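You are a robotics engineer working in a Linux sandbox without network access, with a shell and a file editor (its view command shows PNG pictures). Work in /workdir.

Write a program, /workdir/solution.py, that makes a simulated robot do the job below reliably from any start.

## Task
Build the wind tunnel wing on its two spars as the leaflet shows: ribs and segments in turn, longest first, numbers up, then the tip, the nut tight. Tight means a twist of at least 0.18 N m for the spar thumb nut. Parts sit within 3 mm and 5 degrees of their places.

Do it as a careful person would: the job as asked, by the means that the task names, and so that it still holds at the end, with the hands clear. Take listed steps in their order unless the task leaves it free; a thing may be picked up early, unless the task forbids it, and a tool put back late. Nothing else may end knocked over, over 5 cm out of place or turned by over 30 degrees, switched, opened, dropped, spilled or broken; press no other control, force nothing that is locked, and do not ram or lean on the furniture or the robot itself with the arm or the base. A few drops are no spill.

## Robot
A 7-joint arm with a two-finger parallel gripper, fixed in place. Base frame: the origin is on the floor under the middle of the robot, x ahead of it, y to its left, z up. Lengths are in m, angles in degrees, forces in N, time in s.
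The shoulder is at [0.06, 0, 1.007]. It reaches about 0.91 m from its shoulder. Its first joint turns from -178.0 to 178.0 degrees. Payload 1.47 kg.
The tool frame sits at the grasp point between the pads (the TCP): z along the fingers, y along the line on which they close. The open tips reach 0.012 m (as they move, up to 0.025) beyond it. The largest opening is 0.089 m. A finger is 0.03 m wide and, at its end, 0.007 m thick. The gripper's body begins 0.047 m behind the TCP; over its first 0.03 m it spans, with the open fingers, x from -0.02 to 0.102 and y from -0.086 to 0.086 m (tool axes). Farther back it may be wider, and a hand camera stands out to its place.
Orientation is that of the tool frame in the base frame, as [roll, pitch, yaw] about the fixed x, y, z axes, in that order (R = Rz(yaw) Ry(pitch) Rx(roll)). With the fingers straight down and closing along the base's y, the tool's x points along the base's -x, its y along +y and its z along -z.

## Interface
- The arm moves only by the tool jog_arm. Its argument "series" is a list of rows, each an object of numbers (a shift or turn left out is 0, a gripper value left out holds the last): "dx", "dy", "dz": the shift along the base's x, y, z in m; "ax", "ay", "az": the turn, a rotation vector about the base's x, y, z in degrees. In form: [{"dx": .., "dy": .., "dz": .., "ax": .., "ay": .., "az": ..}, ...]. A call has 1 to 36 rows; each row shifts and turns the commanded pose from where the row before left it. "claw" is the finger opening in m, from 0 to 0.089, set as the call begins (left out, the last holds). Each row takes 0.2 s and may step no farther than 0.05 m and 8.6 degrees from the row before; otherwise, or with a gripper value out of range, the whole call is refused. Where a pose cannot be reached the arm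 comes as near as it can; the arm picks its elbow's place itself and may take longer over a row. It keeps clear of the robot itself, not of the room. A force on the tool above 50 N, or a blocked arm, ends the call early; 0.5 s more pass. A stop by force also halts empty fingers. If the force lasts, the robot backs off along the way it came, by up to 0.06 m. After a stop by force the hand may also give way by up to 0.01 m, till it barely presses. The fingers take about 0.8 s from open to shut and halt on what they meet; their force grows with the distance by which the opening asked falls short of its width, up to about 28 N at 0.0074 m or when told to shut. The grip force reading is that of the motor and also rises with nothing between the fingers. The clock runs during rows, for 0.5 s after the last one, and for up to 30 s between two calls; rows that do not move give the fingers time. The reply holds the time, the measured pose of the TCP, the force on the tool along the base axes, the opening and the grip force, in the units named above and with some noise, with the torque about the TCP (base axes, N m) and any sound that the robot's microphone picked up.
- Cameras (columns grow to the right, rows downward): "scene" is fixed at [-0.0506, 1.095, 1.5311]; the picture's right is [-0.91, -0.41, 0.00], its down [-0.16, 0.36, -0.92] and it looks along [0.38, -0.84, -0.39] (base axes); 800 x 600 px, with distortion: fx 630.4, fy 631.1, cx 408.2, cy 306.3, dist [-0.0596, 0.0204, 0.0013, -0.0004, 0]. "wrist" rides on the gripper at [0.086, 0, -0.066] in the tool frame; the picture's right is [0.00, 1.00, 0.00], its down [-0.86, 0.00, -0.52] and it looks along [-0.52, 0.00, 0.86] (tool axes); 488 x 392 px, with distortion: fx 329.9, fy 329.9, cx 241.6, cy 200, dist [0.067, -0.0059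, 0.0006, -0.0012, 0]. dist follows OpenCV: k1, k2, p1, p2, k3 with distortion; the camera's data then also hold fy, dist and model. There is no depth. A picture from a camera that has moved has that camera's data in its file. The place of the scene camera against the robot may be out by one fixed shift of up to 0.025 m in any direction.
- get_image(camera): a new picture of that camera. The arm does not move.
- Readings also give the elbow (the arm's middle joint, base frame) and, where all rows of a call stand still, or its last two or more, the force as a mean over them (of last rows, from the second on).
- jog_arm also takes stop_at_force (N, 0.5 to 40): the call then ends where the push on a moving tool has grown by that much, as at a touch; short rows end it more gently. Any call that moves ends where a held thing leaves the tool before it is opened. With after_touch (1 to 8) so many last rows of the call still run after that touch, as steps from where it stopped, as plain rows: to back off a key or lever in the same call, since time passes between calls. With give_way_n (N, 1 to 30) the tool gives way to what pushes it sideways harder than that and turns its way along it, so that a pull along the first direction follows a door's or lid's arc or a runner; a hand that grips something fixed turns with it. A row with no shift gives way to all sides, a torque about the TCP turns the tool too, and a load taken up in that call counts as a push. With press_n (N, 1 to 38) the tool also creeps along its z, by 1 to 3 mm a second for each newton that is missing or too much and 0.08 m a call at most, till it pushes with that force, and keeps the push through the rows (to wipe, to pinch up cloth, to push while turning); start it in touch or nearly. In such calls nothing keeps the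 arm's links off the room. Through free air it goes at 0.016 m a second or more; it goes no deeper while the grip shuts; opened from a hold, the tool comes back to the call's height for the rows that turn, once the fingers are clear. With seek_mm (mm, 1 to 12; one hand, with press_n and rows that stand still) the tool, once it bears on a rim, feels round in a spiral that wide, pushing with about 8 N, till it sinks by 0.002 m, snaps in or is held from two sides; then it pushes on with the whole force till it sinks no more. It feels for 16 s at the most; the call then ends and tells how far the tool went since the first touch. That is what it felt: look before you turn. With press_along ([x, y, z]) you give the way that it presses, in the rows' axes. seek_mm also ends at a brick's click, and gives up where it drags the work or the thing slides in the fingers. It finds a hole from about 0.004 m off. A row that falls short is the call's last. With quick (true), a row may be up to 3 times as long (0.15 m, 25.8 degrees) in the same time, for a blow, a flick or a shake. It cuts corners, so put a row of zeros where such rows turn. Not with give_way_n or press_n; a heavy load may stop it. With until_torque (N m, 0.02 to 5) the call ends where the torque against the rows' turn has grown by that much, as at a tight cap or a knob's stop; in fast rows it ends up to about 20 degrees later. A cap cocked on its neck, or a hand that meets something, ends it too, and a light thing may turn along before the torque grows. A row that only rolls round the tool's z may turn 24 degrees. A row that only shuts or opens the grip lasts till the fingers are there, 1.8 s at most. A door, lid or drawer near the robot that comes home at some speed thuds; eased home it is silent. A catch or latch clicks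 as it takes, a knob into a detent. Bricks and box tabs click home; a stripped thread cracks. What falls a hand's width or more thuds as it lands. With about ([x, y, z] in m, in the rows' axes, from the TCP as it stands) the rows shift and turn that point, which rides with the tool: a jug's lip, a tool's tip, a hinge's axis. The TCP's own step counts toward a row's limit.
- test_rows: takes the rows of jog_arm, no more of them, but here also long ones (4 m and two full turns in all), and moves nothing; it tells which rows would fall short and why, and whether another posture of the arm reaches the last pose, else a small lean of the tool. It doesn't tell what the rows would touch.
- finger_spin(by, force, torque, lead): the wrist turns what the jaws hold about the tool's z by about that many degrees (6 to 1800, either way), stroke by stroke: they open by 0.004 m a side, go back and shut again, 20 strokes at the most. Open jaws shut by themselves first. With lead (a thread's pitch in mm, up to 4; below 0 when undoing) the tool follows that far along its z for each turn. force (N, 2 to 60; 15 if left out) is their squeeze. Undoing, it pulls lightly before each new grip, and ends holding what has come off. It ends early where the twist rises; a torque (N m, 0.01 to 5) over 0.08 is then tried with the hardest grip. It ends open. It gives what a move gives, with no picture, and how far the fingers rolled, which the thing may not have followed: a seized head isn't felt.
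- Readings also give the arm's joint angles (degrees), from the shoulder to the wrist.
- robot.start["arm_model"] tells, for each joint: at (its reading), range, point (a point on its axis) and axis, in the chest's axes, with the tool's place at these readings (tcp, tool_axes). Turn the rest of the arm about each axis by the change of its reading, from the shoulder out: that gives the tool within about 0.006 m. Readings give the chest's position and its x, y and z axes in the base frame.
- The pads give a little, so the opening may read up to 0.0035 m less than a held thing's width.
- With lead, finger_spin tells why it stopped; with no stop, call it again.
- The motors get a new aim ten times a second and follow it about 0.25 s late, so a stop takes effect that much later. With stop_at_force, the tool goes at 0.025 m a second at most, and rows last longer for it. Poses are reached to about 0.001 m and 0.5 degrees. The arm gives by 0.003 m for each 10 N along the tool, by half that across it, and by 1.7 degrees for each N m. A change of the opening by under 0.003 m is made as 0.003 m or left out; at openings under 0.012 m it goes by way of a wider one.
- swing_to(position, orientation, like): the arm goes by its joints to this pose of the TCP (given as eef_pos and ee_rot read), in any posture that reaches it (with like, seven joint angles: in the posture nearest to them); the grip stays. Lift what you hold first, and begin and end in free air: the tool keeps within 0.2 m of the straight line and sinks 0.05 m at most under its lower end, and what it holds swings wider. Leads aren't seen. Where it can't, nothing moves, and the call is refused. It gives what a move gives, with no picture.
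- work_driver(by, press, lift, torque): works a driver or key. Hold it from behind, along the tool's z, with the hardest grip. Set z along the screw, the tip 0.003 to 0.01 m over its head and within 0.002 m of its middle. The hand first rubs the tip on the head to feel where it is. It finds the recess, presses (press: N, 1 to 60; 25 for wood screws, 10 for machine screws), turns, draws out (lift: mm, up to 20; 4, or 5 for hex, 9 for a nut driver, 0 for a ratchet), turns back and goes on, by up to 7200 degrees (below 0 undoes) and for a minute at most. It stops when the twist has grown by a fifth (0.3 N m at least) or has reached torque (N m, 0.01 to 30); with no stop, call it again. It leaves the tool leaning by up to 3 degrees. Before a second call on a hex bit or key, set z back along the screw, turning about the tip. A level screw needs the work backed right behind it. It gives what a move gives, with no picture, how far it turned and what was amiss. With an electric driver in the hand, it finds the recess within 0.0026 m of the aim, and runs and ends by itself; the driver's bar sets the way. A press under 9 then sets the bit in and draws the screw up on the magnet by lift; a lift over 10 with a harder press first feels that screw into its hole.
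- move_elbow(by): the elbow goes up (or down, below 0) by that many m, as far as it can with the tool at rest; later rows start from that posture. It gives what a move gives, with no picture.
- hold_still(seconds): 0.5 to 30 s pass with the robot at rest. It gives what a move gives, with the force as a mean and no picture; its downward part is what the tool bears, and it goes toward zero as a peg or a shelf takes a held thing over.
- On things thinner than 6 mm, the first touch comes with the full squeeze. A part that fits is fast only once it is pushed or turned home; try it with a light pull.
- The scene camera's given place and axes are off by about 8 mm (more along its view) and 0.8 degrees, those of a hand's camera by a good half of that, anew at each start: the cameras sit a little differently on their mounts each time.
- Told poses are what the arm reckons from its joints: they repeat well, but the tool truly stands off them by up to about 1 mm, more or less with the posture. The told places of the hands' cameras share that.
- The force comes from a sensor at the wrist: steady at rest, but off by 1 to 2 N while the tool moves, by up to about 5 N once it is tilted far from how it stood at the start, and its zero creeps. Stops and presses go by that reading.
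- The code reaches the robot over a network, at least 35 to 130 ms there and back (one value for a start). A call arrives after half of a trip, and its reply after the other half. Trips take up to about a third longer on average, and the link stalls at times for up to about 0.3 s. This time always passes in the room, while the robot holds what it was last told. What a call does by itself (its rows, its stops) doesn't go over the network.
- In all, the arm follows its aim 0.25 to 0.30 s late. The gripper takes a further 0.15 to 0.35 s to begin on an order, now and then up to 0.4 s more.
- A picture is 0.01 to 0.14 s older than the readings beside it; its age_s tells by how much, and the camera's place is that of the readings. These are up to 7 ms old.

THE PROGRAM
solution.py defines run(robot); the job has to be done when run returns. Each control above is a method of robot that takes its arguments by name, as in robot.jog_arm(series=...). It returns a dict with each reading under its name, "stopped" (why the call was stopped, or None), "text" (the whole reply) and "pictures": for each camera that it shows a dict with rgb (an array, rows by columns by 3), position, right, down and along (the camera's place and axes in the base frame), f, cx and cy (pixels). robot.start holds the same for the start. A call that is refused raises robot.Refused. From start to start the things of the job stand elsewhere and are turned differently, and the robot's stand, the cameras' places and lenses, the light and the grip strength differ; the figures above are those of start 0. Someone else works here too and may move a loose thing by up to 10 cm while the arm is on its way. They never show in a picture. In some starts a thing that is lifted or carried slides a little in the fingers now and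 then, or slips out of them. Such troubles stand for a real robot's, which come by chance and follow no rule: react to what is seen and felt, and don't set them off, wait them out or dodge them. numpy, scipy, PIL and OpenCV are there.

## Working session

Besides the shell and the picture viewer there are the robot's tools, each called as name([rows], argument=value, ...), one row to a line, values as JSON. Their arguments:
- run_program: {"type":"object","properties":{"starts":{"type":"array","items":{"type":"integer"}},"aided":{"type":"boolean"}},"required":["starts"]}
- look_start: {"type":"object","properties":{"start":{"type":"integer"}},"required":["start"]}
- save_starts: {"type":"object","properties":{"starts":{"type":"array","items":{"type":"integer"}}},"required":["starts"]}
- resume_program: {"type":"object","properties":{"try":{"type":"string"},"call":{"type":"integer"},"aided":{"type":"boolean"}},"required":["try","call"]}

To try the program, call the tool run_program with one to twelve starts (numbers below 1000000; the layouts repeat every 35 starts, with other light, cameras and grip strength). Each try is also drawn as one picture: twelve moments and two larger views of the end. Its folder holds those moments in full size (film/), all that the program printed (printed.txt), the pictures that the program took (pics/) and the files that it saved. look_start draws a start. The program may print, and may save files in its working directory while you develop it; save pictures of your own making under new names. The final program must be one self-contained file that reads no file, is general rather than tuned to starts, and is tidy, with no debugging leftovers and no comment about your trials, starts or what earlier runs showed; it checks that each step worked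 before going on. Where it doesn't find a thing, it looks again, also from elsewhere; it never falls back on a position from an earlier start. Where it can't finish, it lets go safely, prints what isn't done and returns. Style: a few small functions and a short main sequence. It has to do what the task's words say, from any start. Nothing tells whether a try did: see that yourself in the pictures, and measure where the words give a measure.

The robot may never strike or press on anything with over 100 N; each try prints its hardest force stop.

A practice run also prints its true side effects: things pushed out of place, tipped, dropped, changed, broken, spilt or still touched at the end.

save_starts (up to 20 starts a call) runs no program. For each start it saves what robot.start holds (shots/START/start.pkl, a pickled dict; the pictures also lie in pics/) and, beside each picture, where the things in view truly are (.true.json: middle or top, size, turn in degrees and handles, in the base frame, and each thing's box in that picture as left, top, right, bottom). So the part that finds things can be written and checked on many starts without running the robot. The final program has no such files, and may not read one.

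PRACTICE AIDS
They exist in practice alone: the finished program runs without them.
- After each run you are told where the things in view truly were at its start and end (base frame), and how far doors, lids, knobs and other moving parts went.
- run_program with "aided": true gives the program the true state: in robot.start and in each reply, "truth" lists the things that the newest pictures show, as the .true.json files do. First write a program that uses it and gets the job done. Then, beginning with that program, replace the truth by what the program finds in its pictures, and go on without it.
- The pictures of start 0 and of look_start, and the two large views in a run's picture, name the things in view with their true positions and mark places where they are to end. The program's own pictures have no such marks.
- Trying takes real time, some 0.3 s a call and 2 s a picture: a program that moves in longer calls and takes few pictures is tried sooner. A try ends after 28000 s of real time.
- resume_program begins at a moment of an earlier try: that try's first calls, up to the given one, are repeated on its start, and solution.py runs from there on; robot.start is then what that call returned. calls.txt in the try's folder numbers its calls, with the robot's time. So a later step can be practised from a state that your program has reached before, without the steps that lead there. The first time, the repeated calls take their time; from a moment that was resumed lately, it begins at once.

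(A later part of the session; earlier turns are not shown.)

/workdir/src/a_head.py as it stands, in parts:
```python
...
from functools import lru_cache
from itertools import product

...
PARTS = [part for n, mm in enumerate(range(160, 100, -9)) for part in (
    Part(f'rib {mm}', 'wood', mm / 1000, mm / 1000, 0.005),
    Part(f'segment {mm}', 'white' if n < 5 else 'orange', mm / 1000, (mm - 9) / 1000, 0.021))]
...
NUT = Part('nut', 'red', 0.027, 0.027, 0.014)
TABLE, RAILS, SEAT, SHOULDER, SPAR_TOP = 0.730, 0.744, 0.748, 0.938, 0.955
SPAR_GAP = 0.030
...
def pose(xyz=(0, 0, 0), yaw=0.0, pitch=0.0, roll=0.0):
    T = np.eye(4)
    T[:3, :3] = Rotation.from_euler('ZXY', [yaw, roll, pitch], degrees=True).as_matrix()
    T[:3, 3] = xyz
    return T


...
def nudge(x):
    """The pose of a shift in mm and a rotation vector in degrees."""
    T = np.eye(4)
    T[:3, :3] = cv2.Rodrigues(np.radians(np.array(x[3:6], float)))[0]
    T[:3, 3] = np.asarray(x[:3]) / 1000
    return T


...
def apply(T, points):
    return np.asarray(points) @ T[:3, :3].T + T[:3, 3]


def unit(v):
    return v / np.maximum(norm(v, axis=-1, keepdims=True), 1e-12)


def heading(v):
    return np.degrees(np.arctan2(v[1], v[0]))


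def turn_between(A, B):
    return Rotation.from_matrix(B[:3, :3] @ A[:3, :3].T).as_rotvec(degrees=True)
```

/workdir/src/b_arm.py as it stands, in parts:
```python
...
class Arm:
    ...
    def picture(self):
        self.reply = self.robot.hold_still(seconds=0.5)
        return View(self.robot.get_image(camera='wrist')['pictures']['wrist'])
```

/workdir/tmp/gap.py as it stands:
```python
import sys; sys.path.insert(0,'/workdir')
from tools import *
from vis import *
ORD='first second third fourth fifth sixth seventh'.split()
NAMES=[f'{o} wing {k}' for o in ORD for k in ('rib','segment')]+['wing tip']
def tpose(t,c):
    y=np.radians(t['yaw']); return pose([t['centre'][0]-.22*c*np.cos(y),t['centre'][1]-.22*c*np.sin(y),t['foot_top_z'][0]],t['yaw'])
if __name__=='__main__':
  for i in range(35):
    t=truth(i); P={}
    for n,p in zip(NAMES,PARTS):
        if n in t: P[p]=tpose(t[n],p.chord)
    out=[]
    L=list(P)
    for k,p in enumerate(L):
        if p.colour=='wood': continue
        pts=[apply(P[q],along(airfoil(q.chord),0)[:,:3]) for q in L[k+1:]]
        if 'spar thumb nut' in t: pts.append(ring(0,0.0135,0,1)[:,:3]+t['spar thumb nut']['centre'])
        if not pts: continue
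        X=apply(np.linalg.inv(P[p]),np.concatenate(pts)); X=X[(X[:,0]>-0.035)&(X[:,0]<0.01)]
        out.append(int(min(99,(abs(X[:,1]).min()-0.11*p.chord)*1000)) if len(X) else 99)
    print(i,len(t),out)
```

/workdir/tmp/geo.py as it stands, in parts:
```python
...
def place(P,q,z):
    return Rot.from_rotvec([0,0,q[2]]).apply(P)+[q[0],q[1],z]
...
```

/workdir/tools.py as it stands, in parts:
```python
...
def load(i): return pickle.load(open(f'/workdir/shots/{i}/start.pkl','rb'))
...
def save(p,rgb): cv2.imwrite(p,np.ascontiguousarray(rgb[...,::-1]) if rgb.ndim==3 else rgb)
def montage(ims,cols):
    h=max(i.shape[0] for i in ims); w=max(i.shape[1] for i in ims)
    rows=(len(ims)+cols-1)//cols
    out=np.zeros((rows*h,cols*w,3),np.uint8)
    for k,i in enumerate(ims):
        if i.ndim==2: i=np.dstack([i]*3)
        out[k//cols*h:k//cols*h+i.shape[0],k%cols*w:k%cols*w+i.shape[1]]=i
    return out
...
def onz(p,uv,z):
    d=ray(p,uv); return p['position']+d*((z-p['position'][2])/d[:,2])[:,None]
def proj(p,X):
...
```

View /workdir/tmp/m.png

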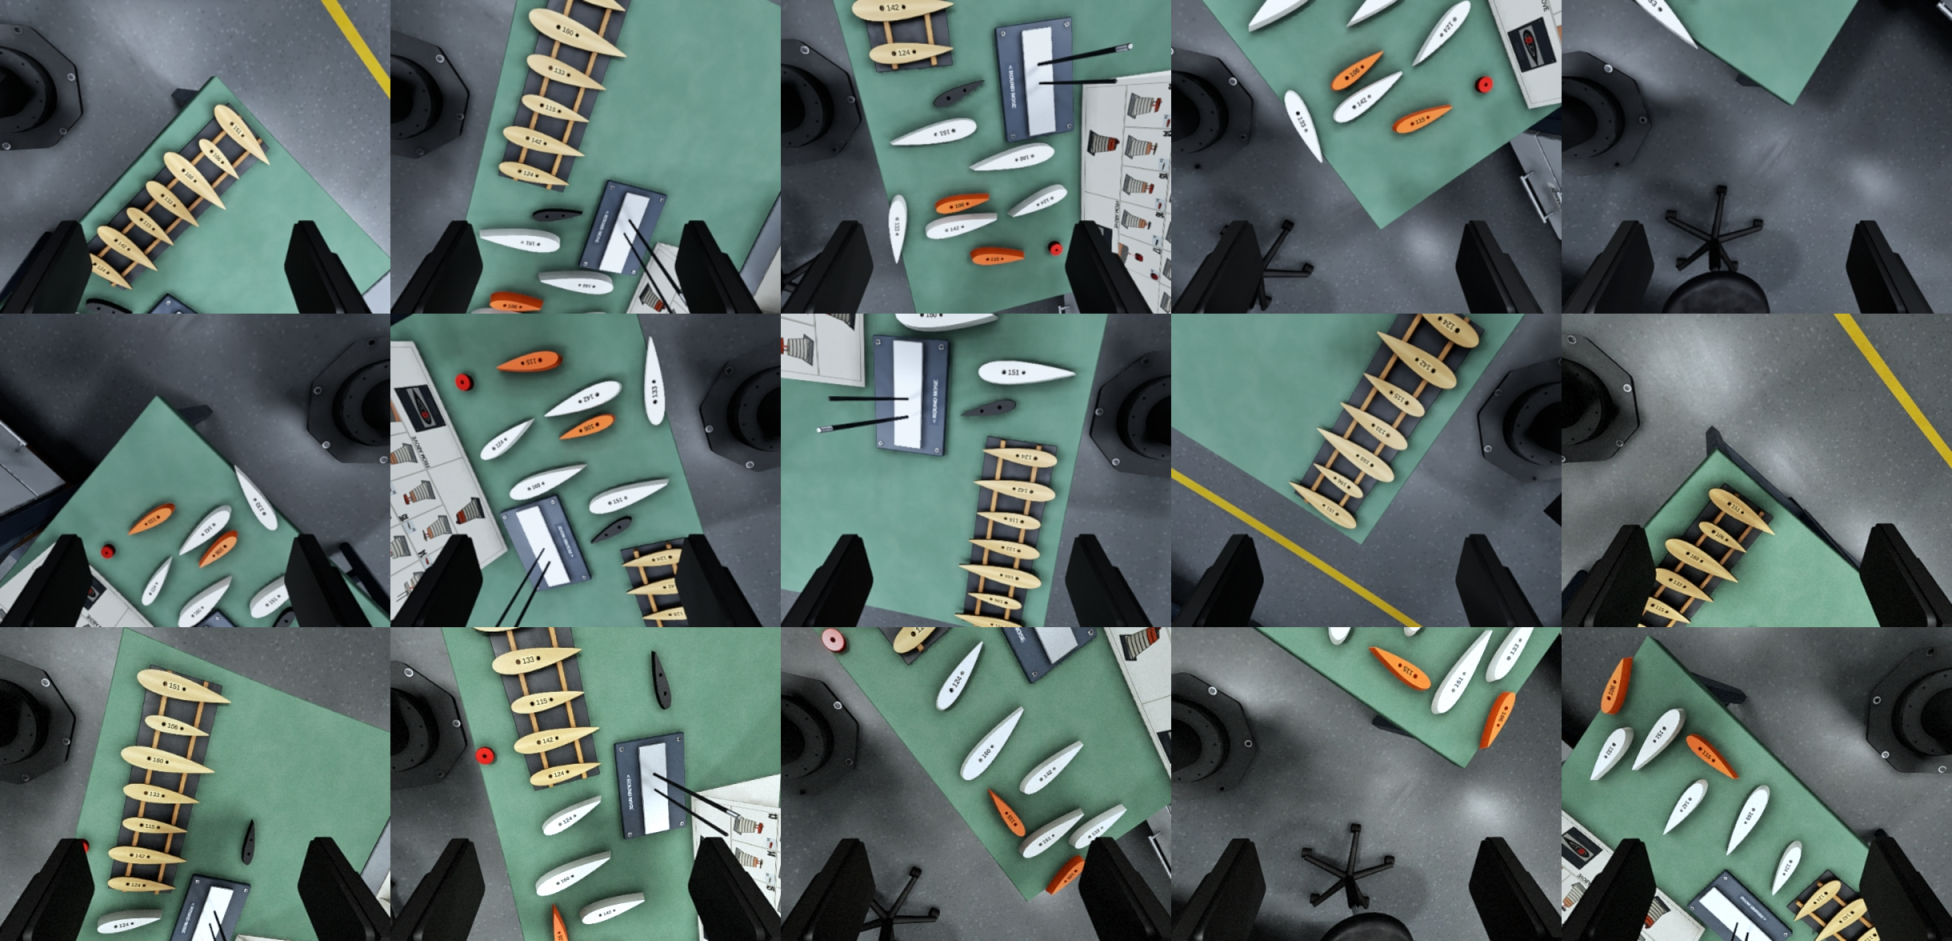

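```bash
cd /workdir && cat > src/c_vision.py <<'E'

# ---------------------------------------------------------------- shapes

def airfoil(chord):
    u = (1 - np.cos(np.linspace(0, np.pi, 19))) / 2
    naca = 0.2969 * np.sqrt(u) - 0.126 * u - 0.3516 * u ** 2 + 0.2843 * u ** 3 - 0.1036 * u ** 4
    half = 1.095 * chord * naca + 0.0006 * u
    return np.c_[(np.r_[u, u[::-1]] - 0.28) * chord, np.r_[-half, half[::-1]]]


def circle(radius, x=0.0):
    angle = np.linspace(0, 2 * np.pi, 17)
    return np.c_[x + radius * np.cos(angle), radius * np.sin(angle)]


def rectangle(x0, x1, half_width):
    return np.array([[x0, -half_width], [x1, -half_width], [x1, half_width], [x0, half_width], [x0, -half_width]])


def outline(part, top=False):
    chord = part.top_chord if top else part.chord
    return circle(chord / 2) if part is NUT else airfoil(chord)


def edges_of(line, z, fractions=(0.17, 0.5, 0.83)):
    """Rows of point and direction along a level line that has the material on its left."""
    a, b = np.c_[line[:-1], np.full(len(line) - 1, z)], np.c_[line[1:], np.full(len(line) - 1, z)]
    return np.concatenate([np.c_[a + (b - a) * f, unit(b - a)] for f in fractions])


@lru_cache(None)
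def edge_model(part):
    holes = [circle(0.0032)] if part is NUT else [circle(0.0035), circle(0.003, SPAR_GAP)]
    top = [edges_of(hole[::-1], part.height, [0]) for hole in holes] + [edges_of(outline(part, True), part.height)]
    return np.concatenate(top), edges_of(outline(part), 0)


def visible_edges(part, T, view):
    """The top face's edges and the foot of the walls that face the camera; a rib's dark walls give no clear foot."""
    top, foot = edge_model(part)
    eye = apply(inv(T), view.camera[:3, 3])
    facing = np.sum(np.cross(foot[:, 3:], [0, 0, 1]) * unit(eye - foot[:, :3]), 1) > 0.15
    return top if part.colour == 'wood' else np.r_[top, foot[facing]]


# ---------------------------------------------------------------- pictures

class View:
    """A picture of the wrist camera; mount is how the camera truly sits against its told place."""

    def __init__(self, picture, mount=np.eye(4)):
        self.image = picture['rgb'].astype(np.float32) / 255
        self.camera = np.eye(4)
        self.camera[:3] = np.transpose([picture[key] for key in ('right', 'down', 'along', 'position')])
        self.camera = self.camera @ mount
        self.focal = np.array([picture['f'], picture['fy']])
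        self.centre = np.array([picture['cx'], picture['cy']])
        self.distortion = picture['dist'][:4]

    def project(self, T, points):
        local = apply(inv(self.camera) @ T, points)
        x, y = np.clip(local[:, :2] / np.maximum(local[:, 2:], 1e-3), -2, 2).T
        k1, k2, p1, p2 = self.distortion
        r = x * x + y * y
        gain = 1 + k1 * r + k2 * r * r
        return np.c_[x * gain + 2 * p1 * x * y + p2 * (r + 2 * x * x),
                     y * gain + p1 * (r + 2 * y * y) + 2 * p2 * x * y] * self.focal + self.centre

    def inside(self, pixels):
        return np.all((pixels > 4) & (pixels < np.array(self.image.shape[1::-1]) - 5), 1)

    def unhidden(self, pixels):
        """Inside the picture and not behind the open fingers."""
        right, down = ((pixels - self.centre) / self.focal).T
        return self.inside(pixels) & ((down < 0.17) | (abs(right) < 0.33))

    def mask(self, colour):
        hue, saturation, value = cv2.split(cv2.cvtColor(cv2.GaussianBlur(self.image, (0, 0), 0.8), cv2.COLOR_RGB2HSV))
        green = (hue > 85) & (hue < 185) & (saturation > 0.12)
        table = np.percentile(value[green], 70) if green.any() else 0.6
        return {'wood': (hue > 32) & (hue < 65) & (saturation > 0.13) & (saturation < 0.58) & (value > 0.85 * table),
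                'orange': (hue > 11) & (hue < 42) & (saturation > 0.4),
                'red': ((hue < 11) | (hue > 335)) & (saturation > 0.15) & (value > 0.2),
                'white': (saturation < 0.15) & (value > 1.02 * table),
                'black': (value < 0.4 * table) | (~green & (saturation < 0.3) & (value < 0.75 * table)),
                }[colour].astype(np.float32)

    def find_edges(self, pixels, normals, span):
        """Offset and strength of the best edge within span pixels along each normal."""
        steps = np.arange(-span - 2, span + 2.01, 0.25)
        grid = (pixels[:, None] + steps[:, None] * normals[:, None]).astype(np.float32)
        profile = cv2.remap(self.image, grid[..., 0], grid[..., 1], cv2.INTER_CUBIC)
        slope = 4 * norm(gaussian_filter1d(profile, 2.4, axis=1, order=1), axis=2)
        peaks = (slope[:, 8:-8] >= slope[:, 7:-9]) & (slope[:, 8:-8] >= slope[:, 9:-7])
        score = peaks * (np.sqrt(slope) * np.exp(-0.5 * (steps / span) ** 2))[:, 8:-8]
        row, best = np.arange(len(pixels)), score.argmax(1) + 8
        a, b, c = slope[row, best - 1], slope[row, best], slope[row, best + 1]
        offset = steps[best] + 0.125 * np.clip((a - c) / (a - 2 * b + c - 1e-9), -1, 1)
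        return offset, np.clip(b / 0.06, 0, 1) * peaks.any(1) * self.inside(pixels)


def fit(scene, spreads, spans):
    """Lay model edges on those in the pictures. scene(x) lists (view, pose, edges); x starts at 0, give or take spreads.

    Returns x and the share of the model that lies on an edge. One more unknown takes up the glow around bright things.
    """
    prior = np.diag(1 / np.square(np.r_[spreads, 0.3]))
    x = np.zeros(len(prior))

    def misses(x):
        return x[-1] + np.concatenate([np.sum((view.project(T, points) - targets) * normals, 1)
                                       for (view, T, _), (points, targets, normals) in zip(scene(x[:-1]), found)])

    for span in spans:
        found, strength = [], []
        for view, T, edges in scene(x[:-1]):
            pixels = view.project(T, edges[:, :3])
            normals = unit(view.project(T, edges[:, :3] + 1e-4 * edges[:, 3:]) - pixels) @ [[0, -1], [1, 0]]
            offset, weight = view.find_edges(pixels, normals, span)
            found.append((edges[:, :3], pixels + offset[:, None] * normals, normals))
            strength = np.r_[strength, weight]
        miss = misses(x)
        J = np.transpose([(misses(x + 0.01 * e) - miss) / 0.01 for e in np.eye(len(x))])
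        for _ in range(4):
            weight = strength / (1 + (miss / max(0.4, span / 4)) ** 2)
            x = x - np.linalg.solve(J.T @ (J * weight[:, None]) + prior, J.T @ (weight * miss) + prior @ x)
            miss = misses(x)
    return x[:-1], np.mean(strength * (abs(miss) < 0.8))


LYING = (10, 10, 1e-3, 1e-3, 1e-3, 10)


def fit_part(part, T, views, spreads=LYING, spans=(10, 6, 4, 2, 2)):
    edges = [visible_edges(part, T, view) for view in views]
    x, share = fit(lambda x: [(view, T @ nudge(x), e) for view, e in zip(views, edges)], spreads, spans)
    return T @ nudge(x), share


def showing(part, T, views):
    """The views that show all of the part, the nearest first."""
    whole = [view for view in views if view.unhidden(view.project(T, edge_model(part)[0][:, :3])).all()]
    return sorted(whole, key=lambda view: norm((view.camera - T)[:3, 3]))


CELL = 0.003
GRID = np.stack(np.meshgrid(np.arange(0.2, 1.0, CELL), np.arange(-0.8, 0.7, CELL), [0.0]), -1)[:, :, 0]


def colour_map(views, colour, z):
    """For each cell of the grid at height z, the share of the views that show that colour there."""
    hits = seen = 0
    for view in views:
        pixels = view.project(pose((0, 0, z)), GRID.reshape(-1, 3)).astype(np.float32)
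        visible = view.unhidden(pixels).reshape(GRID.shape[:2])
        hits += visible * cv2.remap(view.mask(colour), pixels.reshape(*visible.shape, 2), None, cv2.INTER_LINEAR)
        seen += visible
    return (hits / np.maximum(seen, 1)).astype(np.float32)


def matches(colours, shape, z, yaws):
    """Poses, the best first, where the shape is filled with the colour and its surroundings are not."""
    radius = int(norm(shape, axis=1).max() / CELL) + 6
    scores = []
    for yaw in yaws:
        filled = np.zeros((2 * radius + 1,) * 2, np.uint8)
        cv2.fillPoly(filled, [np.int32(16 * (shape @ pose(yaw=yaw)[:2, :2].T / CELL + radius))], 1, shift=4)
        around = cv2.dilate(filled, np.ones((7, 7))) - filled
        scores.append(cv2.filter2D(colours, -1, filled / filled.sum() - around / around.sum()))
    score, turn = np.max(scores, 0), np.argmax(scores, 0)
    while score.max() > 0.3:
        cell = np.unravel_index(score.argmax(), score.shape)
        yield pose(GRID[cell] + [0, 0, z], yaws[turn[cell]])
        score[norm(GRID - GRID[cell], axis=2) < 0.03] = 0


def find_part(part, views, z):
    """The pose of a part that lies at height z, or None."""
    colours = colour_map(views, part.colour, z + part.height / 2)
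    yaws = [0] if part is NUT else range(0, 360, 5)
    fits = [fit_part(part, T, [view]) for T in islice(matches(colours, outline(part), z, yaws), 4)
            for view in showing(part, T, views)[:2]]
    T, share = max(fits, key=lambda found: found[1], default=(None, 0))
    print(part.name, np.round(sorted([f[1] for f in fits])[::-1],2), end=' ') #DBG
    return T if share > 0.6 else None


def camera_mount(ribs, views):
    """The camera's offset that makes all views of the ribs agree."""
    sightings = [(n, T, view, edge_model(rib)[0]) for n, (rib, T) in enumerate(ribs) for view in showing(rib, T, views)]

    def scene(x):
        back = inv(nudge(x[:6]))
        places = [nudge([dx, dy, 0, 0, 0, turn]) for dx, dy, turn in x[6:].reshape(-1, 3)]
        return [(view, view.camera @ back @ inv(view.camera) @ T @ places[n], edges) for n, T, view, edges in sightings]

    x, share = fit(scene, [4, 4, 4, 0.6, 0.6, 0.6] + [10] * 3 * len(ribs), (12, 8, 5, 3, 2, 2))
    print('mount',x[:6].round(2),share.round(2),len(sightings)) #DBG
    return nudge(x[:6])

E
sed -i 's/^from itertools import product/from itertools import islice, product/' src/a_head.py
cat > tmp/t1.py <<'E'
import sys,time; sys.path.insert(0,'/workdir');sys.path.insert(0,'/workdir/tmp')
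from tools import *
from gap import NAMES,tpose
exec(''.join(open(f'/workdir/src/{n}.py').read() for n in ('a_head','b_arm','c_vision')))
for k in map(int,sys.argv[1:]):
    S=pickle.load(open(f'runs/012_start{k}/survey.pkl','rb')); t={x['name']:x for s in S for x in s[2]}
    V=[View(s[0]) for s in S]; t0=time.time()
    ribs=[(p,find_part(p,V,RAILS)) for p in PARTS[0:14:2]]; print(time.time()-t0)
    M=camera_mount([r for r in ribs if r[1] is not None],V); print(time.time()-t0)
    V=[View(s[0],M) for s in S]
    for n,p in list(zip(NAMES,PARTS))+[('spar thumb nut',NUT)]:
        T=find_part(p,V,RAILS if p.colour=='wood' else TABLE)
        G=tpose(t[n],p.chord if p is not NUT else 0)
        print(None if T is None else (((T-G)[:2,3]*1000).round(1),turn_between(G,T)[2].round(1)))
E
python3 tmp/t1.py 2 31
```

```text
rib 160 [1.   0.98 0.76 0.76 0.5  0.45 0.37 0.35] rib 151 [1.   0.97 0.96 0.93 0.74 0.69 0.37 0.35] rib 142 [1.   0.99 0.93 0.91 0.74 0.67 0.63 0.57] rib 133 [1.   0.98 0.92 0.89 0.61 0.6  0.53 0.43] rib 124 [1.   0.98 0.93 0.89 0.53 0.52 0.5  0.37] rib 115 [1.   1.   0.88 0.85 0.65 0.56 0.54 0.41] rib 106 [1.   0.99 0.94 0.83 0.67 0.55 0.55 0.52] 4.320255279541016
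mount [-0.63  1.39 -3.96  0.44  0.15  0.28] 0.99 22
4.713554620742798
rib 160 [1.   1.   0.77 0.77 0.37 0.35 0.35 0.35] (array([-0.4, -0.7]), np.float64(0.3))
segment 160 [0.86 0.82 0.76 0.68 0.61 0.56 0.48 0.47] (array([ 1.7, -0.5]), np.float64(0.2))
rib 151 [1.   1.   0.9  0.86 0.78 0.76 0.36 0.31] (array([ 0.3, -0.6]), np.float64(0.3))
segment 151 [0.98 0.94 0.81 0.68 0.68 0.64 0.57 0.55] (array([-0.5, -1.2]), np.float64(0.1))
rib 142 [1.   1.   0.91 0.9  0.76 0.74 0.63 0.59] (array([-0.6, -0.9]), np.float64(0.3))
segment 142 [0.97 0.94 0.93 0.91 0.8  0.78 0.4  0.35] (array([-0.5, -0.7]), np.float64(-0.1))
rib 133 [1.   1.   0.89 0.84 0.76 0.76 0.6  0.6 ] (array([-0.2, -0.9]), np.float64(0.3))
segment 133 [1.   0.97 0.91 0.73 0.72 0.72 0.42 0.34] (array([-0.4, -1. ]), np.float64(-0.4))
rib 124 [1.   0.99 0.88 0.8  0.64 0.61 0.58 0.53] (array([-0.2, -0.9]), np.float64(0.3))
segment 124 [0.96 0.92 0.9  0.9  0.59 0.47 0.47 0.41] (array([ 0. , -1.1]), np.float64(0.0))
rib 115 [1.   1.   0.86 0.82 0.77 0.74 0.55 0.45] (array([ 0.1, -0.8]), np.float64(0.3))
segment 115 [1.   1.   0.79 0.69 0.46 0.42 0.37 0.34] (array([ 0.1, -0.3]), np.float64(0.0))
rib 106 [1.   1.   0.91 0.82 0.57 0.54 0.54 0.41] (array([ 0.4, -0.6]), np.float64(0.4))
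segment 106 [1.   1.   0.89 0.86 0.53 0.44 0.42 0.41] (array([-0.5, -0.6]), np.float64(-0.3))
tip [0.99 0.97 0.53 0.47 0.45 0.4  0.39 0.33] (array([-0.8, -0.4]), np.float64(0.5))
nut [0.99 0.99] (array([-0.7, -1.2]), np.float64(-65.3))
rib 160 [1.   0.99 0.76 0.76 0.63 0.56 0.38 0.34] rib 151 [1.   1.   0.94 0.88 0.78 0.75 0.43 0.42] rib 142 [1.   1.   0.9  0.9  0.55 0.54 0.43 0.37] rib 133 [1.   1.   0.89 0.86 0.58 0.56 0.5  0.42] rib 124 [1.   1.   0.89 0.78 0.57 0.53 0.5  0.35] rib 115 [1.   0.99 0.92 0.8  0.72 0.69 0.51 0.48] rib 106 [1.   1.   0.91 0.8  0.61 0.56 0.43 0.4 ] 3.973733901977539
mount [-2.12  2.35 -0.51 -0.    0.48  0.23] 1.0 27
4.426209449768066
rib 160 [1.   1.   0.78 0.74 0.64 0.58 0.39 0.36] (array([-0.1, -0.8]), np.float64(0.3))
segment 160 [0.99 0.98 0.82 0.6  0.39] (array([ 0.5, -0.4]), np.float64(-0.3))
rib 151 [1.   1.   0.92 0.87 0.79 0.76 0.53 0.35] (array([ 0.2, -1. ]), np.float64(0.3))
segment 151 [0.99 0.86 0.84 0.82 0.82 0.64] (array([ 0.4, -0.6]), np.float64(0.1))
rib 142 [1.   1.   0.9  0.88 0.75 0.72 0.48 0.43] (array([ 0.2, -0.1]), np.float64(0.3))
segment 142 [1.   0.97 0.93 0.88 0.82 0.62 0.41] (array([ 0.3, -0.6]), np.float64(-0.0))
rib 133 [1.   1.   0.89 0.87 0.76 0.71 0.57 0.53] (array([ 0.2, -0.4]), np.float64(0.3))
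segment 133 [1.   0.9  0.86 0.81 0.78 0.58 0.47] (array([ 0.5, -1. ]), np.float64(0.5))
rib 124 [1.   1.   0.88 0.76 0.57 0.46 0.36 0.34] (array([ 0.6, -1. ]), np.float64(0.3))
segment 124 [0.99 0.94 0.92 0.56 0.47 0.38 0.37] (array([-0.1, -0.3]), np.float64(0.1))
rib 115 [1.   1.   0.93 0.78 0.52 0.51 0.41 0.31] (array([-0.4, -0.2]), np.float64(0.4))
segment 115 [1.   1.   0.76 0.76 0.39 0.36 0.31 0.29] (array([ 0.5, -0.5]), np.float64(0.1))
rib 106 [1.   1.   0.9  0.79 0.59 0.43 0.35 0.34] (array([ 0.5, -0.8]), np.float64(0.4))
segment 106 [0.91 0.84 0.44 0.44 0.42 0.39 0.36 0.32] (array([-46.4, 167.8]), np.float64(-99.8))
tip [0.98 0.94 0.42 0.4  0.38 0.35 0.33 0.29] (array([ 0.4, -0.3]), np.float64(0.2))
nut [1. 1.] (array([-0.3, -0.2]), np.float64(119.9))
```

```bash
cd /workdir && cat > tmp/t2.py <<'E'
import sys,time; sys.path.insert(0,'/workdir');sys.path.insert(0,'/workdir/tmp')
from tools import *
exec(''.join(open(f'/workdir/src/{n}.py').read() for n in ('a_head','b_arm','c_vision')))
ims=[]
for k in (0,16,24,26,31):
    S=pickle.load(open(f'runs/012_start{k}/survey.pkl','rb'))
    V=[View(s[0]) for s in S]
    m={c:colour_map(V,c,0.742) for c in ('wood','orange','red','white','black')}
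    col=dict(wood=(200,200,0),orange=(255,120,0),red=(255,0,80),white=(255,255,255),black=(0,80,255))
    ims.append(np.clip(sum(m[c][...,None]*col[c] for c in m),0,255).astype(np.uint8)[::-1])
save('tmp/m.png',cv2.resize(montage(ims,5),None,fx=1.4,fy=1.4))
E
python3 tmp/t2.py
```

```text
(no output)
```

View /workdir/tmp/m.png

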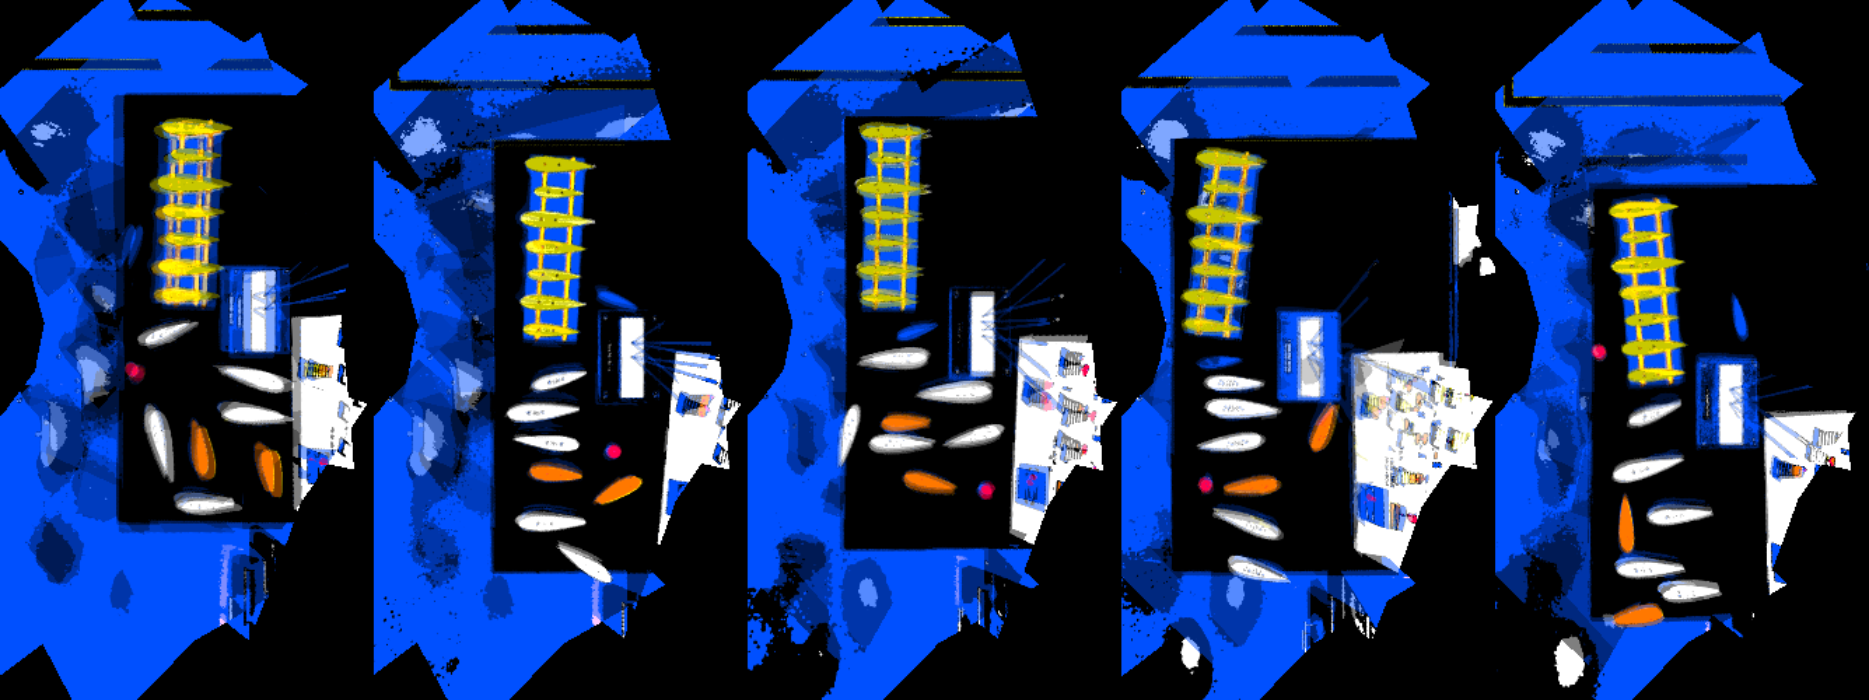

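```bash
cd /workdir && python3 - <<'E'
s=open('src/c_vision.py').read()
s=s.replace("np.mean(strength * (abs(miss) < 0.8))","np.mean(strength * np.exp(-(miss / 0.7) ** 2))")
open('src/c_vision.py','w').write(s)
E
cat > tmp/t2.py <<'E'
import sys,time; sys.path.insert(0,'/workdir');sys.path.insert(0,'/workdir/tmp')
from tools import *
from gap import NAMES,tpose
exec(''.join(open(f'/workdir/src/{n}.py').read() for n in ('a_head','b_arm','c_vision')))
S=pickle.load(open(f'runs/012_start31/survey.pkl','rb')); t={x['name']:x for s in S for x in s[2]}
V=[View(s[0],nudge([-2.12,2.35,-0.51,0,0.48,0.23])) for s in S]
p=PARTS[13];G=tpose(t[NAMES[13]],p.chord);print(G[:3,3])
ims=[]
for T in islice(matches(colour_map(V,'orange',0.74),outline(p),TABLE,range(0,360,5)),4):
    print(T[:3,3],heading(T[:,0]),[round(fit_part(p,T,[v])[1],2) for v in showing(p,T,V)])
for v in V:
    px=v.project(G,edge_model(p)[0][:,:3]); print(v.unhidden(px).mean().round(2),px.min(0),px.max(0))
E
python3 tmp/t2.py; python3 tmp/t1.py 0 16 24 26 | grep -v '^rib.*array' | sed 's/np.float64//;s/array//' | cut -c1-150
```

```text
[ 0.5268 -0.6202  0.73  ]
[ 0.479 -0.446  0.73 ] 89.99999999999999 [np.float64(0.71), np.float64(0.79), np.float64(0.65)]
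[ 0.479 -0.416  0.73 ] -90.00000000000001 [np.float64(0.28), np.float64(0.28), np.float64(0.42)]
[ 0.485 -0.629  0.73 ] 0.0 [np.float64(0.26), np.float64(0.34)]
[ 0.515 -0.629  0.73 ] 180.0 [np.float64(0.3), np.float64(0.33)]
0.0 [-241.0555  688.3578] [-155.0436  699.6418]
0.0 [ 32.8834 588.5509] [ 98.0791 605.9114]
0.0 [218.3007 458.4049] [269.8883 485.8025]
0.31 [337.8996 292.0345] [380.2951 334.1721]
1.0 [394.8048  80.9582] [429.0679 149.0404]
1.0 [49.2836 38.7884] [ 76.7531 106.8215]
0.0 [  78.6709 -354.232 ] [ 153.1448 -250.4406]
0.0 [ 358.7222 -576.7006] [ 528.4954 -572.6581]
0.0 [ 997.9947 -557.9782] [ 997.9947 -557.9782]
rib 160 [0.92 0.84 0.64 0.61 0.5  0.47 0.41 0.31] rib 151 [0.9  0.88 0.78 0.74 0.7  0.62 0.46 0.44] rib 142 [0.92 0.9  0.59 0.55 0.51 0.5  0.4  0.3 ] 
mount [ 5.77  5.11 -2.11  0.32  0.34 -0.14] 0.85 26
4.831273078918457
segment 160 [0.91 0.91 0.75 0.63 0.56 0.54 0.41 0.35] (([0.2, 0. ]), (0.0))
segment 151 [0.91 0.85 0.73 0.7  0.66 0.57 0.55 0.42] (([ 0. , -0.2]), (-0.3))
segment 142 [0.91 0.85 0.76 0.71 0.63 0.62 0.36 0.32] (([ 0.2, -0.8]), (0.6))
segment 133 [0.95 0.9  0.77 0.67 0.66 0.63 0.48 0.43] (([-0.7, -0.4]), (0.1))
segment 124 [0.95 0.94 0.8  0.71 0.52 0.34 0.28 0.28] (([-0.8,  0.5]), (-0.3))
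segment 115 [0.93 0.91 0.62 0.62 0.27 0.25 0.22] (([0.4, 0.4]), (-0.1))
segment 106 [0.85 0.84 0.63 0.63 0.33 0.32 0.27] (([0.2, 0.4]), (-0.4))
tip [0.72 0.66 0.39 0.28] (([-1. , -0.1]), (0.6))
nut [0.85 0.78] (([0.3, 0.1]), (112.0))
rib 160 [0.92 0.92 0.63 0.61 0.32 0.31 0.29 0.28] rib 151 [0.92 0.88 0.8  0.76 0.61 0.57 0.31 0.26] rib 142 [0.91 0.91 0.84 0.84 0.6  0.56 0.46 0.44] 
mount [ 1.98 -0.64 -5.31 -0.15 -0.17  0.31] 0.88 28
4.766874551773071
segment 160 [0.91 0.89 0.69 0.69 0.61 0.6  0.51 0.41] (([-1. , -1.8]), (-0.4))
segment 151 [0.79 0.73 0.64 0.53 0.52 0.48 0.39 0.3 ] (([ 48.8, 167.2]), (174.0))
segment 142 [0.71 0.7  0.66 0.65 0.36 0.33 0.23 0.22] (([-0.2, -1.7]), (0.1))
segment 133 [0.87 0.85 0.68 0.67 0.56 0.51 0.4  0.25] (([-0.2, -2.9]), (-0.5))
segment 124 [0.95 0.9  0.73 0.56 0.45 0.37 0.37 0.27] (([ 0.2, -1.8]), (-0.3))
segment 115 [0.97 0.93 0.68 0.66 0.32 0.26 0.21 0.21] (([ 0. , -1.7]), (0.2))
segment 106 [0.96 0.95 0.75 0.74 0.34 0.33 0.32 0.32] (([-0.2, -2.3]), (-0.2))
tip [0.89 0.86 0.41 0.34] (([ 0.9, -1.7]), (-0.2))
nut [0.9  0.89] (([ 0.1, -2. ]), (-125.3))
rib 160 [0.89 0.82 0.6  0.6  0.34 0.32 0.3  0.29] rib 151 [0.9  0.87 0.84 0.82 0.59 0.54 0.28 0.28] rib 142 [0.89 0.87 0.87 0.86 0.59 0.55 0.29 0.25] 
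mount [ 4.26 -2.26 -6.97  0.23 -0.43 -0.05] 0.82 23
4.820688486099243
segment 160 [0.94 0.93 0.69 0.64 0.54 0.54 0.49 0.41] (([-1.2, -0.8]), (-0.2))
segment 151 [0.86 0.83 0.78 0.73 0.7  0.66 0.52 0.49] (([-0.4, -0.3]), (-0.1))
segment 142 [0.86 0.74 0.7  0.66 0.65 0.56 0.54 0.54] (([-0.6,  0.5]), (-0.1))
segment 133 [0.9  0.83 0.7  0.69 0.56 0.51 0.19 0.19] (([-0.5, -0. ]), (0.5))
segment 124 [0.92 0.91 0.45 0.41 0.36 0.32 0.29 0.22] (([-0.4, -0.5]), (0.1))
segment 115 [0.93 0.92 0.63 0.59 0.33 0.29 0.27 0.23] (([-1. ,  0.8]), (0.0))
segment 106 [0.96 0.93 0.81 0.7  0.34 0.32 0.31 0.29] (([-0.7,  0.5]), (0.4))
tip [0.73 0.72 0.39 0.39 0.35 0.34 0.3  0.29] (([-0.8, -0.1]), (0.6))
nut [0.86 0.85 0.31] (([-0.1, -0.3]), (35.6))
rib 160 [0.96 0.96 0.7  0.69 0.51 0.37 0.31 0.3 ] rib 151 [0.97 0.95 0.66 0.65 0.59 0.57 0.54 0.44] rib 142 [0.96 0.95 0.73 0.72 0.66 0.65 0.38 0.35] 
mount [2.18 0.1  3.93 0.06 0.2  0.09] 0.95 20
4.457947492599487
segment 160 [0.91 0.8  0.76 0.68 0.5  0.45 0.28 0.28] (([ 0.5, -0.5]), (-0.5))
segment 151 [0.72 0.67 0.64 0.61 0.6  0.52 0.46 0.42] (([0.5, 0.2]), (-0.8))
segment 142 [0.88 0.81 0.71 0.64 0.52 0.48 0.46 0.42] (([-0.6,  0.6]), (-0.3))
segment 133 [0.94 0.93 0.68 0.57 0.54 0.51 0.4  0.27] (([ 0.9, -0.6]), (0.4))
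segment 124 [0.93 0.76 0.75 0.43 0.4  0.33 0.32 0.3 ] (([0.3, 0.1]), (-0.1))
segment 115 [0.99 0.88 0.71 0.69 0.32 0.29 0.27 0.24] (([ 0.8, -0.4]), (0.1))
segment 106 [0.96 0.95 0.81 0.62 0.39 0.31 0.31 0.31] (([-0.4, -0.1]), (-0.4))
tip [0.89 0.58 0.4  0.39 0.38 0.26 0.26 0.24] (([0.3, 0.3]), (-0.1))
nut [0.9  0.88] (([0.4, 0.4]), (-17.0))
```

```bash
cd /workdir && python3 - <<'E'
s=open('src/c_vision.py').read()
a=s.index('def find_part('); b=s.index('def camera_mount(')
s=s[:a]+'''def find_parts(parts, views, heights):
    """Where these parts lie, as far as the views show them. Each spot goes to the part that fits it best."""
    fits = []
    for z, colour in product(heights, {part.colour for part in parts}):
        kin = [part for part in parts if part.colour == colour]
        colours = colour_map(views, colour, z + kin[0].height / 2)
        for part in kin:
            for T in islice(matches(colours, outline(part), z, range(0, 360, 360 if part is NUT else 5)), 4):
                seen = [fit_part(part, T, [view]) for view in showing(part, T, views)[:3]]
                if seen:
                    fits.append((np.mean([share for _, share in seen]), part, max(seen, key=lambda f: f[1])[0]))
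    places = {}
    for share, part, T in sorted(fits, key=lambda f: -f[0]):
        if share > 0.5 and part not in places and all(norm((T - other)[:2, 3]) > 0.025 for other in places.values()):
            places[part] = T
            print(part.name, round(share,2), [round(f[0],2) for f in sorted(fits,key=lambda f:-f[0]) if f[1]!=part and norm((f[2]-T)[:2,3])<0.025][:1], end='; ') #DBG
    return places


'''+s[b:]
s=s.replace("""    return (hits / np.maximum(seen, 1)).astype(np.float32)""","""    return cv2.GaussianBlur(np.float32(hits / np.maximum(seen, 1)), (0, 0), 1.2)""")
s=s.replace("while score.max() > 0.3:","while score.max() > 0.2:")
open('src/c_vision.py','w').write(s)
E
cat > tmp/t1.py <<'E'
import sys,time; sys.path.insert(0,'/workdir');sys.path.insert(0,'/workdir/tmp')
from tools import *
from gap import NAMES,tpose
exec(''.join(open(f'/workdir/src/{n}.py').read() for n in ('a_head','b_arm','c_vision')))
for k in map(int,sys.argv[1:]):
    S=pickle.load(open(f'runs/012_start{k}/survey.pkl','rb')); t={x['name']:x for s in S for x in s[2]}
    V=[View(s[0]) for s in S]; t0=time.time()
    ribs=find_parts(PARTS[0:14:2],V,[RAILS]); print(time.time()-t0)
    M=camera_mount(list(ribs.items()),V)
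    V=[View(s[0],M) for s in S]
    P={**find_parts(PARTS[0:14:2],V,[RAILS]),**find_parts(PARTS[1:14:2]+[PARTS[-1],NUT],V,[TABLE])}; print(time.time()-t0)
    print([None if p not in P else round(1000*float(norm((P[p]-tpose(t[n],p.chord if p is not NUT else 0))[:2,3])),1) for n,p in list(zip(NAMES,PARTS))+[('spar thumb nut',NUT)]])
E
python3 tmp/t1.py 0 2 16 24 26 31 | sed 's/np.float64//g;s/segment /s/g;s/rib /r/g;s/[()]//g'
```

```text
r142 0.91 [0.77]; r115 0.91 [0.73]; r133 0.9 [0.76]; r160 0.89 [0.78]; r151 0.89 [0.8]; r124 0.88 [0.74]; 3.875791072845459
mount [ 5.74  5.11 -2.11  0.32  0.34 -0.14] 0.92 22
r106 0.94 [0.69]; r142 0.94 [0.75]; r160 0.94 [0.73]; r115 0.93 [0.71]; r133 0.93 [0.72]; r124 0.92 [0.7]; r151 0.91 [0.78]; s124 0.94 [0.67]; s133 0.91 [0.77]; s115 0.91 [0.76]; s160 0.9 [0.65]; s151 0.88 [0.71]; s142 0.88 [0.71]; s106 0.85 [0.62]; nut 0.81 []; tip 0.7 []; 13.250535011291504
[0.8, 0.2, 0.5, 0.2, 0.5, 0.8, 1.0, 0.8, 0.5, 1.0, 0.7, 0.6, 0.7, 0.5, 1.0, 0.3]
r106 0.95 []; r160 0.94 [0.77]; r151 0.94 [0.78]; r142 0.94 [0.75]; r124 0.93 [0.74]; r133 0.93 [0.74]; r115 0.93 [0.74]; 3.9336860179901123
mount [-0.63  1.39 -3.96  0.44  0.15  0.28] 0.96 22
r106 0.97 [0.65]; r160 0.97 [0.73]; r142 0.96 [0.72]; r151 0.96 [0.76]; r133 0.96 [0.7]; r115 0.96 [0.71]; r124 0.96 [0.71]; s106 0.97 [0.66]; s115 0.96 [0.74]; s133 0.94 [0.8]; s151 0.93 [0.71]; nut 0.93 []; tip 0.92 []; s142 0.9 [0.74]; s124 0.88 [0.64]; s160 0.65 [0.55]; 13.436858415603638
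[0.8, 1.8, 0.7, 1.3, 1.1, 0.9, 0.9, 1.0, 0.9, 1.1, 0.8, 0.3, 0.7, 0.8, 0.8, 1.7]
r106 0.93 []; r160 0.92 [0.81]; r133 0.92 [0.78]; r124 0.91 [0.77]; r142 0.9 [0.78]; r151 0.89 [0.85]; 3.858833074569702
mount [ 2.02 -0.66 -5.3  -0.15 -0.17  0.31] 0.94 24
r160 0.97 [0.74]; r106 0.97 []; r133 0.96 [0.74]; r124 0.96 [0.72]; r115 0.96 [0.78]; r142 0.95 [0.73]; r151 0.94 [0.79]; s106 0.95 [0.67]; s115 0.95 [0.75]; s124 0.91 [0.68]; s160 0.9 []; s151 0.88 [0.67]; nut 0.88 []; s133 0.86 [0.68]; tip 0.85 []; s142 0.76 [0.74]; 13.551925897598267
[1.0, 2.1, 1.6, 2.2, 1.2, 1.9, 1.0, 2.9, 1.1, 1.8, 1.3, 1.7, 1.5, 2.3, 1.9, 2.0]
r106 0.92 [0.65]; r133 0.89 [0.81]; r115 0.88 [0.8]; r142 0.87 [0.87]; r160 0.86 [0.85]; r151 0.57 [0.87]; 3.8393607139587402
mount [ 3.65 -2.1  -7.05  0.25 -0.36 -0.03] 0.81 20
r106 0.96 [0.68]; r133 0.95 [0.74]; r115 0.95 [0.74]; r160 0.94 [0.76]; r142 0.94 [0.72]; r151 0.94 [0.81]; r124 0.93 [0.72]; s106 0.95 [0.64]; s160 0.93 [0.79]; s115 0.92 [0.77]; s133 0.88 [0.67]; s124 0.87 [0.7]; s151 0.87 [0.67]; nut 0.85 []; s142 0.84 [0.67]; tip 0.76 []; 13.630222082138062
[0.8, 1.4, 0.9, 0.4, 1.0, 0.3, 0.9, 0.8, 1.3, 0.6, 1.0, 1.2, 0.9, 0.9, 0.1, 0.3]
r160 0.96 [0.66]; r151 0.96 [0.72]; r133 0.96 [0.67]; r142 0.95 [0.68]; r115 0.95 [0.69]; r124 0.95 [0.67]; 4.084928035736084
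mount [2.04 0.21 4.03 0.08 0.21 0.1 ] 0.94 17
r133 0.98 [0.71]; r106 0.97 [0.66]; r160 0.97 [0.72]; r124 0.96 [0.7]; r151 0.96 [0.76]; r142 0.96 [0.67]; r115 0.95 [0.73]; s106 0.95 [0.72]; s115 0.94 [0.76]; s133 0.93 [0.76]; nut 0.9 []; s142 0.87 [0.64]; s160 0.86 [0.53]; s151 0.78 [0.72]; s124 0.77 [0.62]; tip 0.74 []; 13.65174674987793
[0.6, 0.7, 0.9, 0.6, 0.5, 0.2, 0.8, 1.1, 0.5, 0.4, 0.1, 0.9, 0.4, 0.5, 0.4, 0.6]
r106 0.96 [0.63]; r142 0.96 [0.72]; r115 0.95 [0.72]; r124 0.95 [0.73]; r151 0.95 [0.76]; r160 0.94 [0.75]; r133 0.94 [0.72]; 3.9436442852020264
mount [-2.12  2.35 -0.51 -0.    0.48  0.23] 0.95 27
r106 0.97 []; r142 0.96 [0.72]; r151 0.96 [0.74]; r160 0.96 [0.73]; r115 0.96 [0.71]; r124 0.96 [0.73]; r133 0.95 [0.71]; s106 0.95 [0.65]; s133 0.95 [0.83]; s142 0.95 [0.78]; s160 0.94 [0.74]; s151 0.94 [0.79]; s115 0.93 [0.72]; s124 0.9 [0.71]; nut 0.88 []; tip 0.86 []; 13.775720357894897
[0.8, 0.6, 1.0, 0.7, 0.2, 0.9, 0.6, 1.1, 1.1, 1.0, 0.4, 0.7, 0.9, 0.3, 0.5, 0.4]
```

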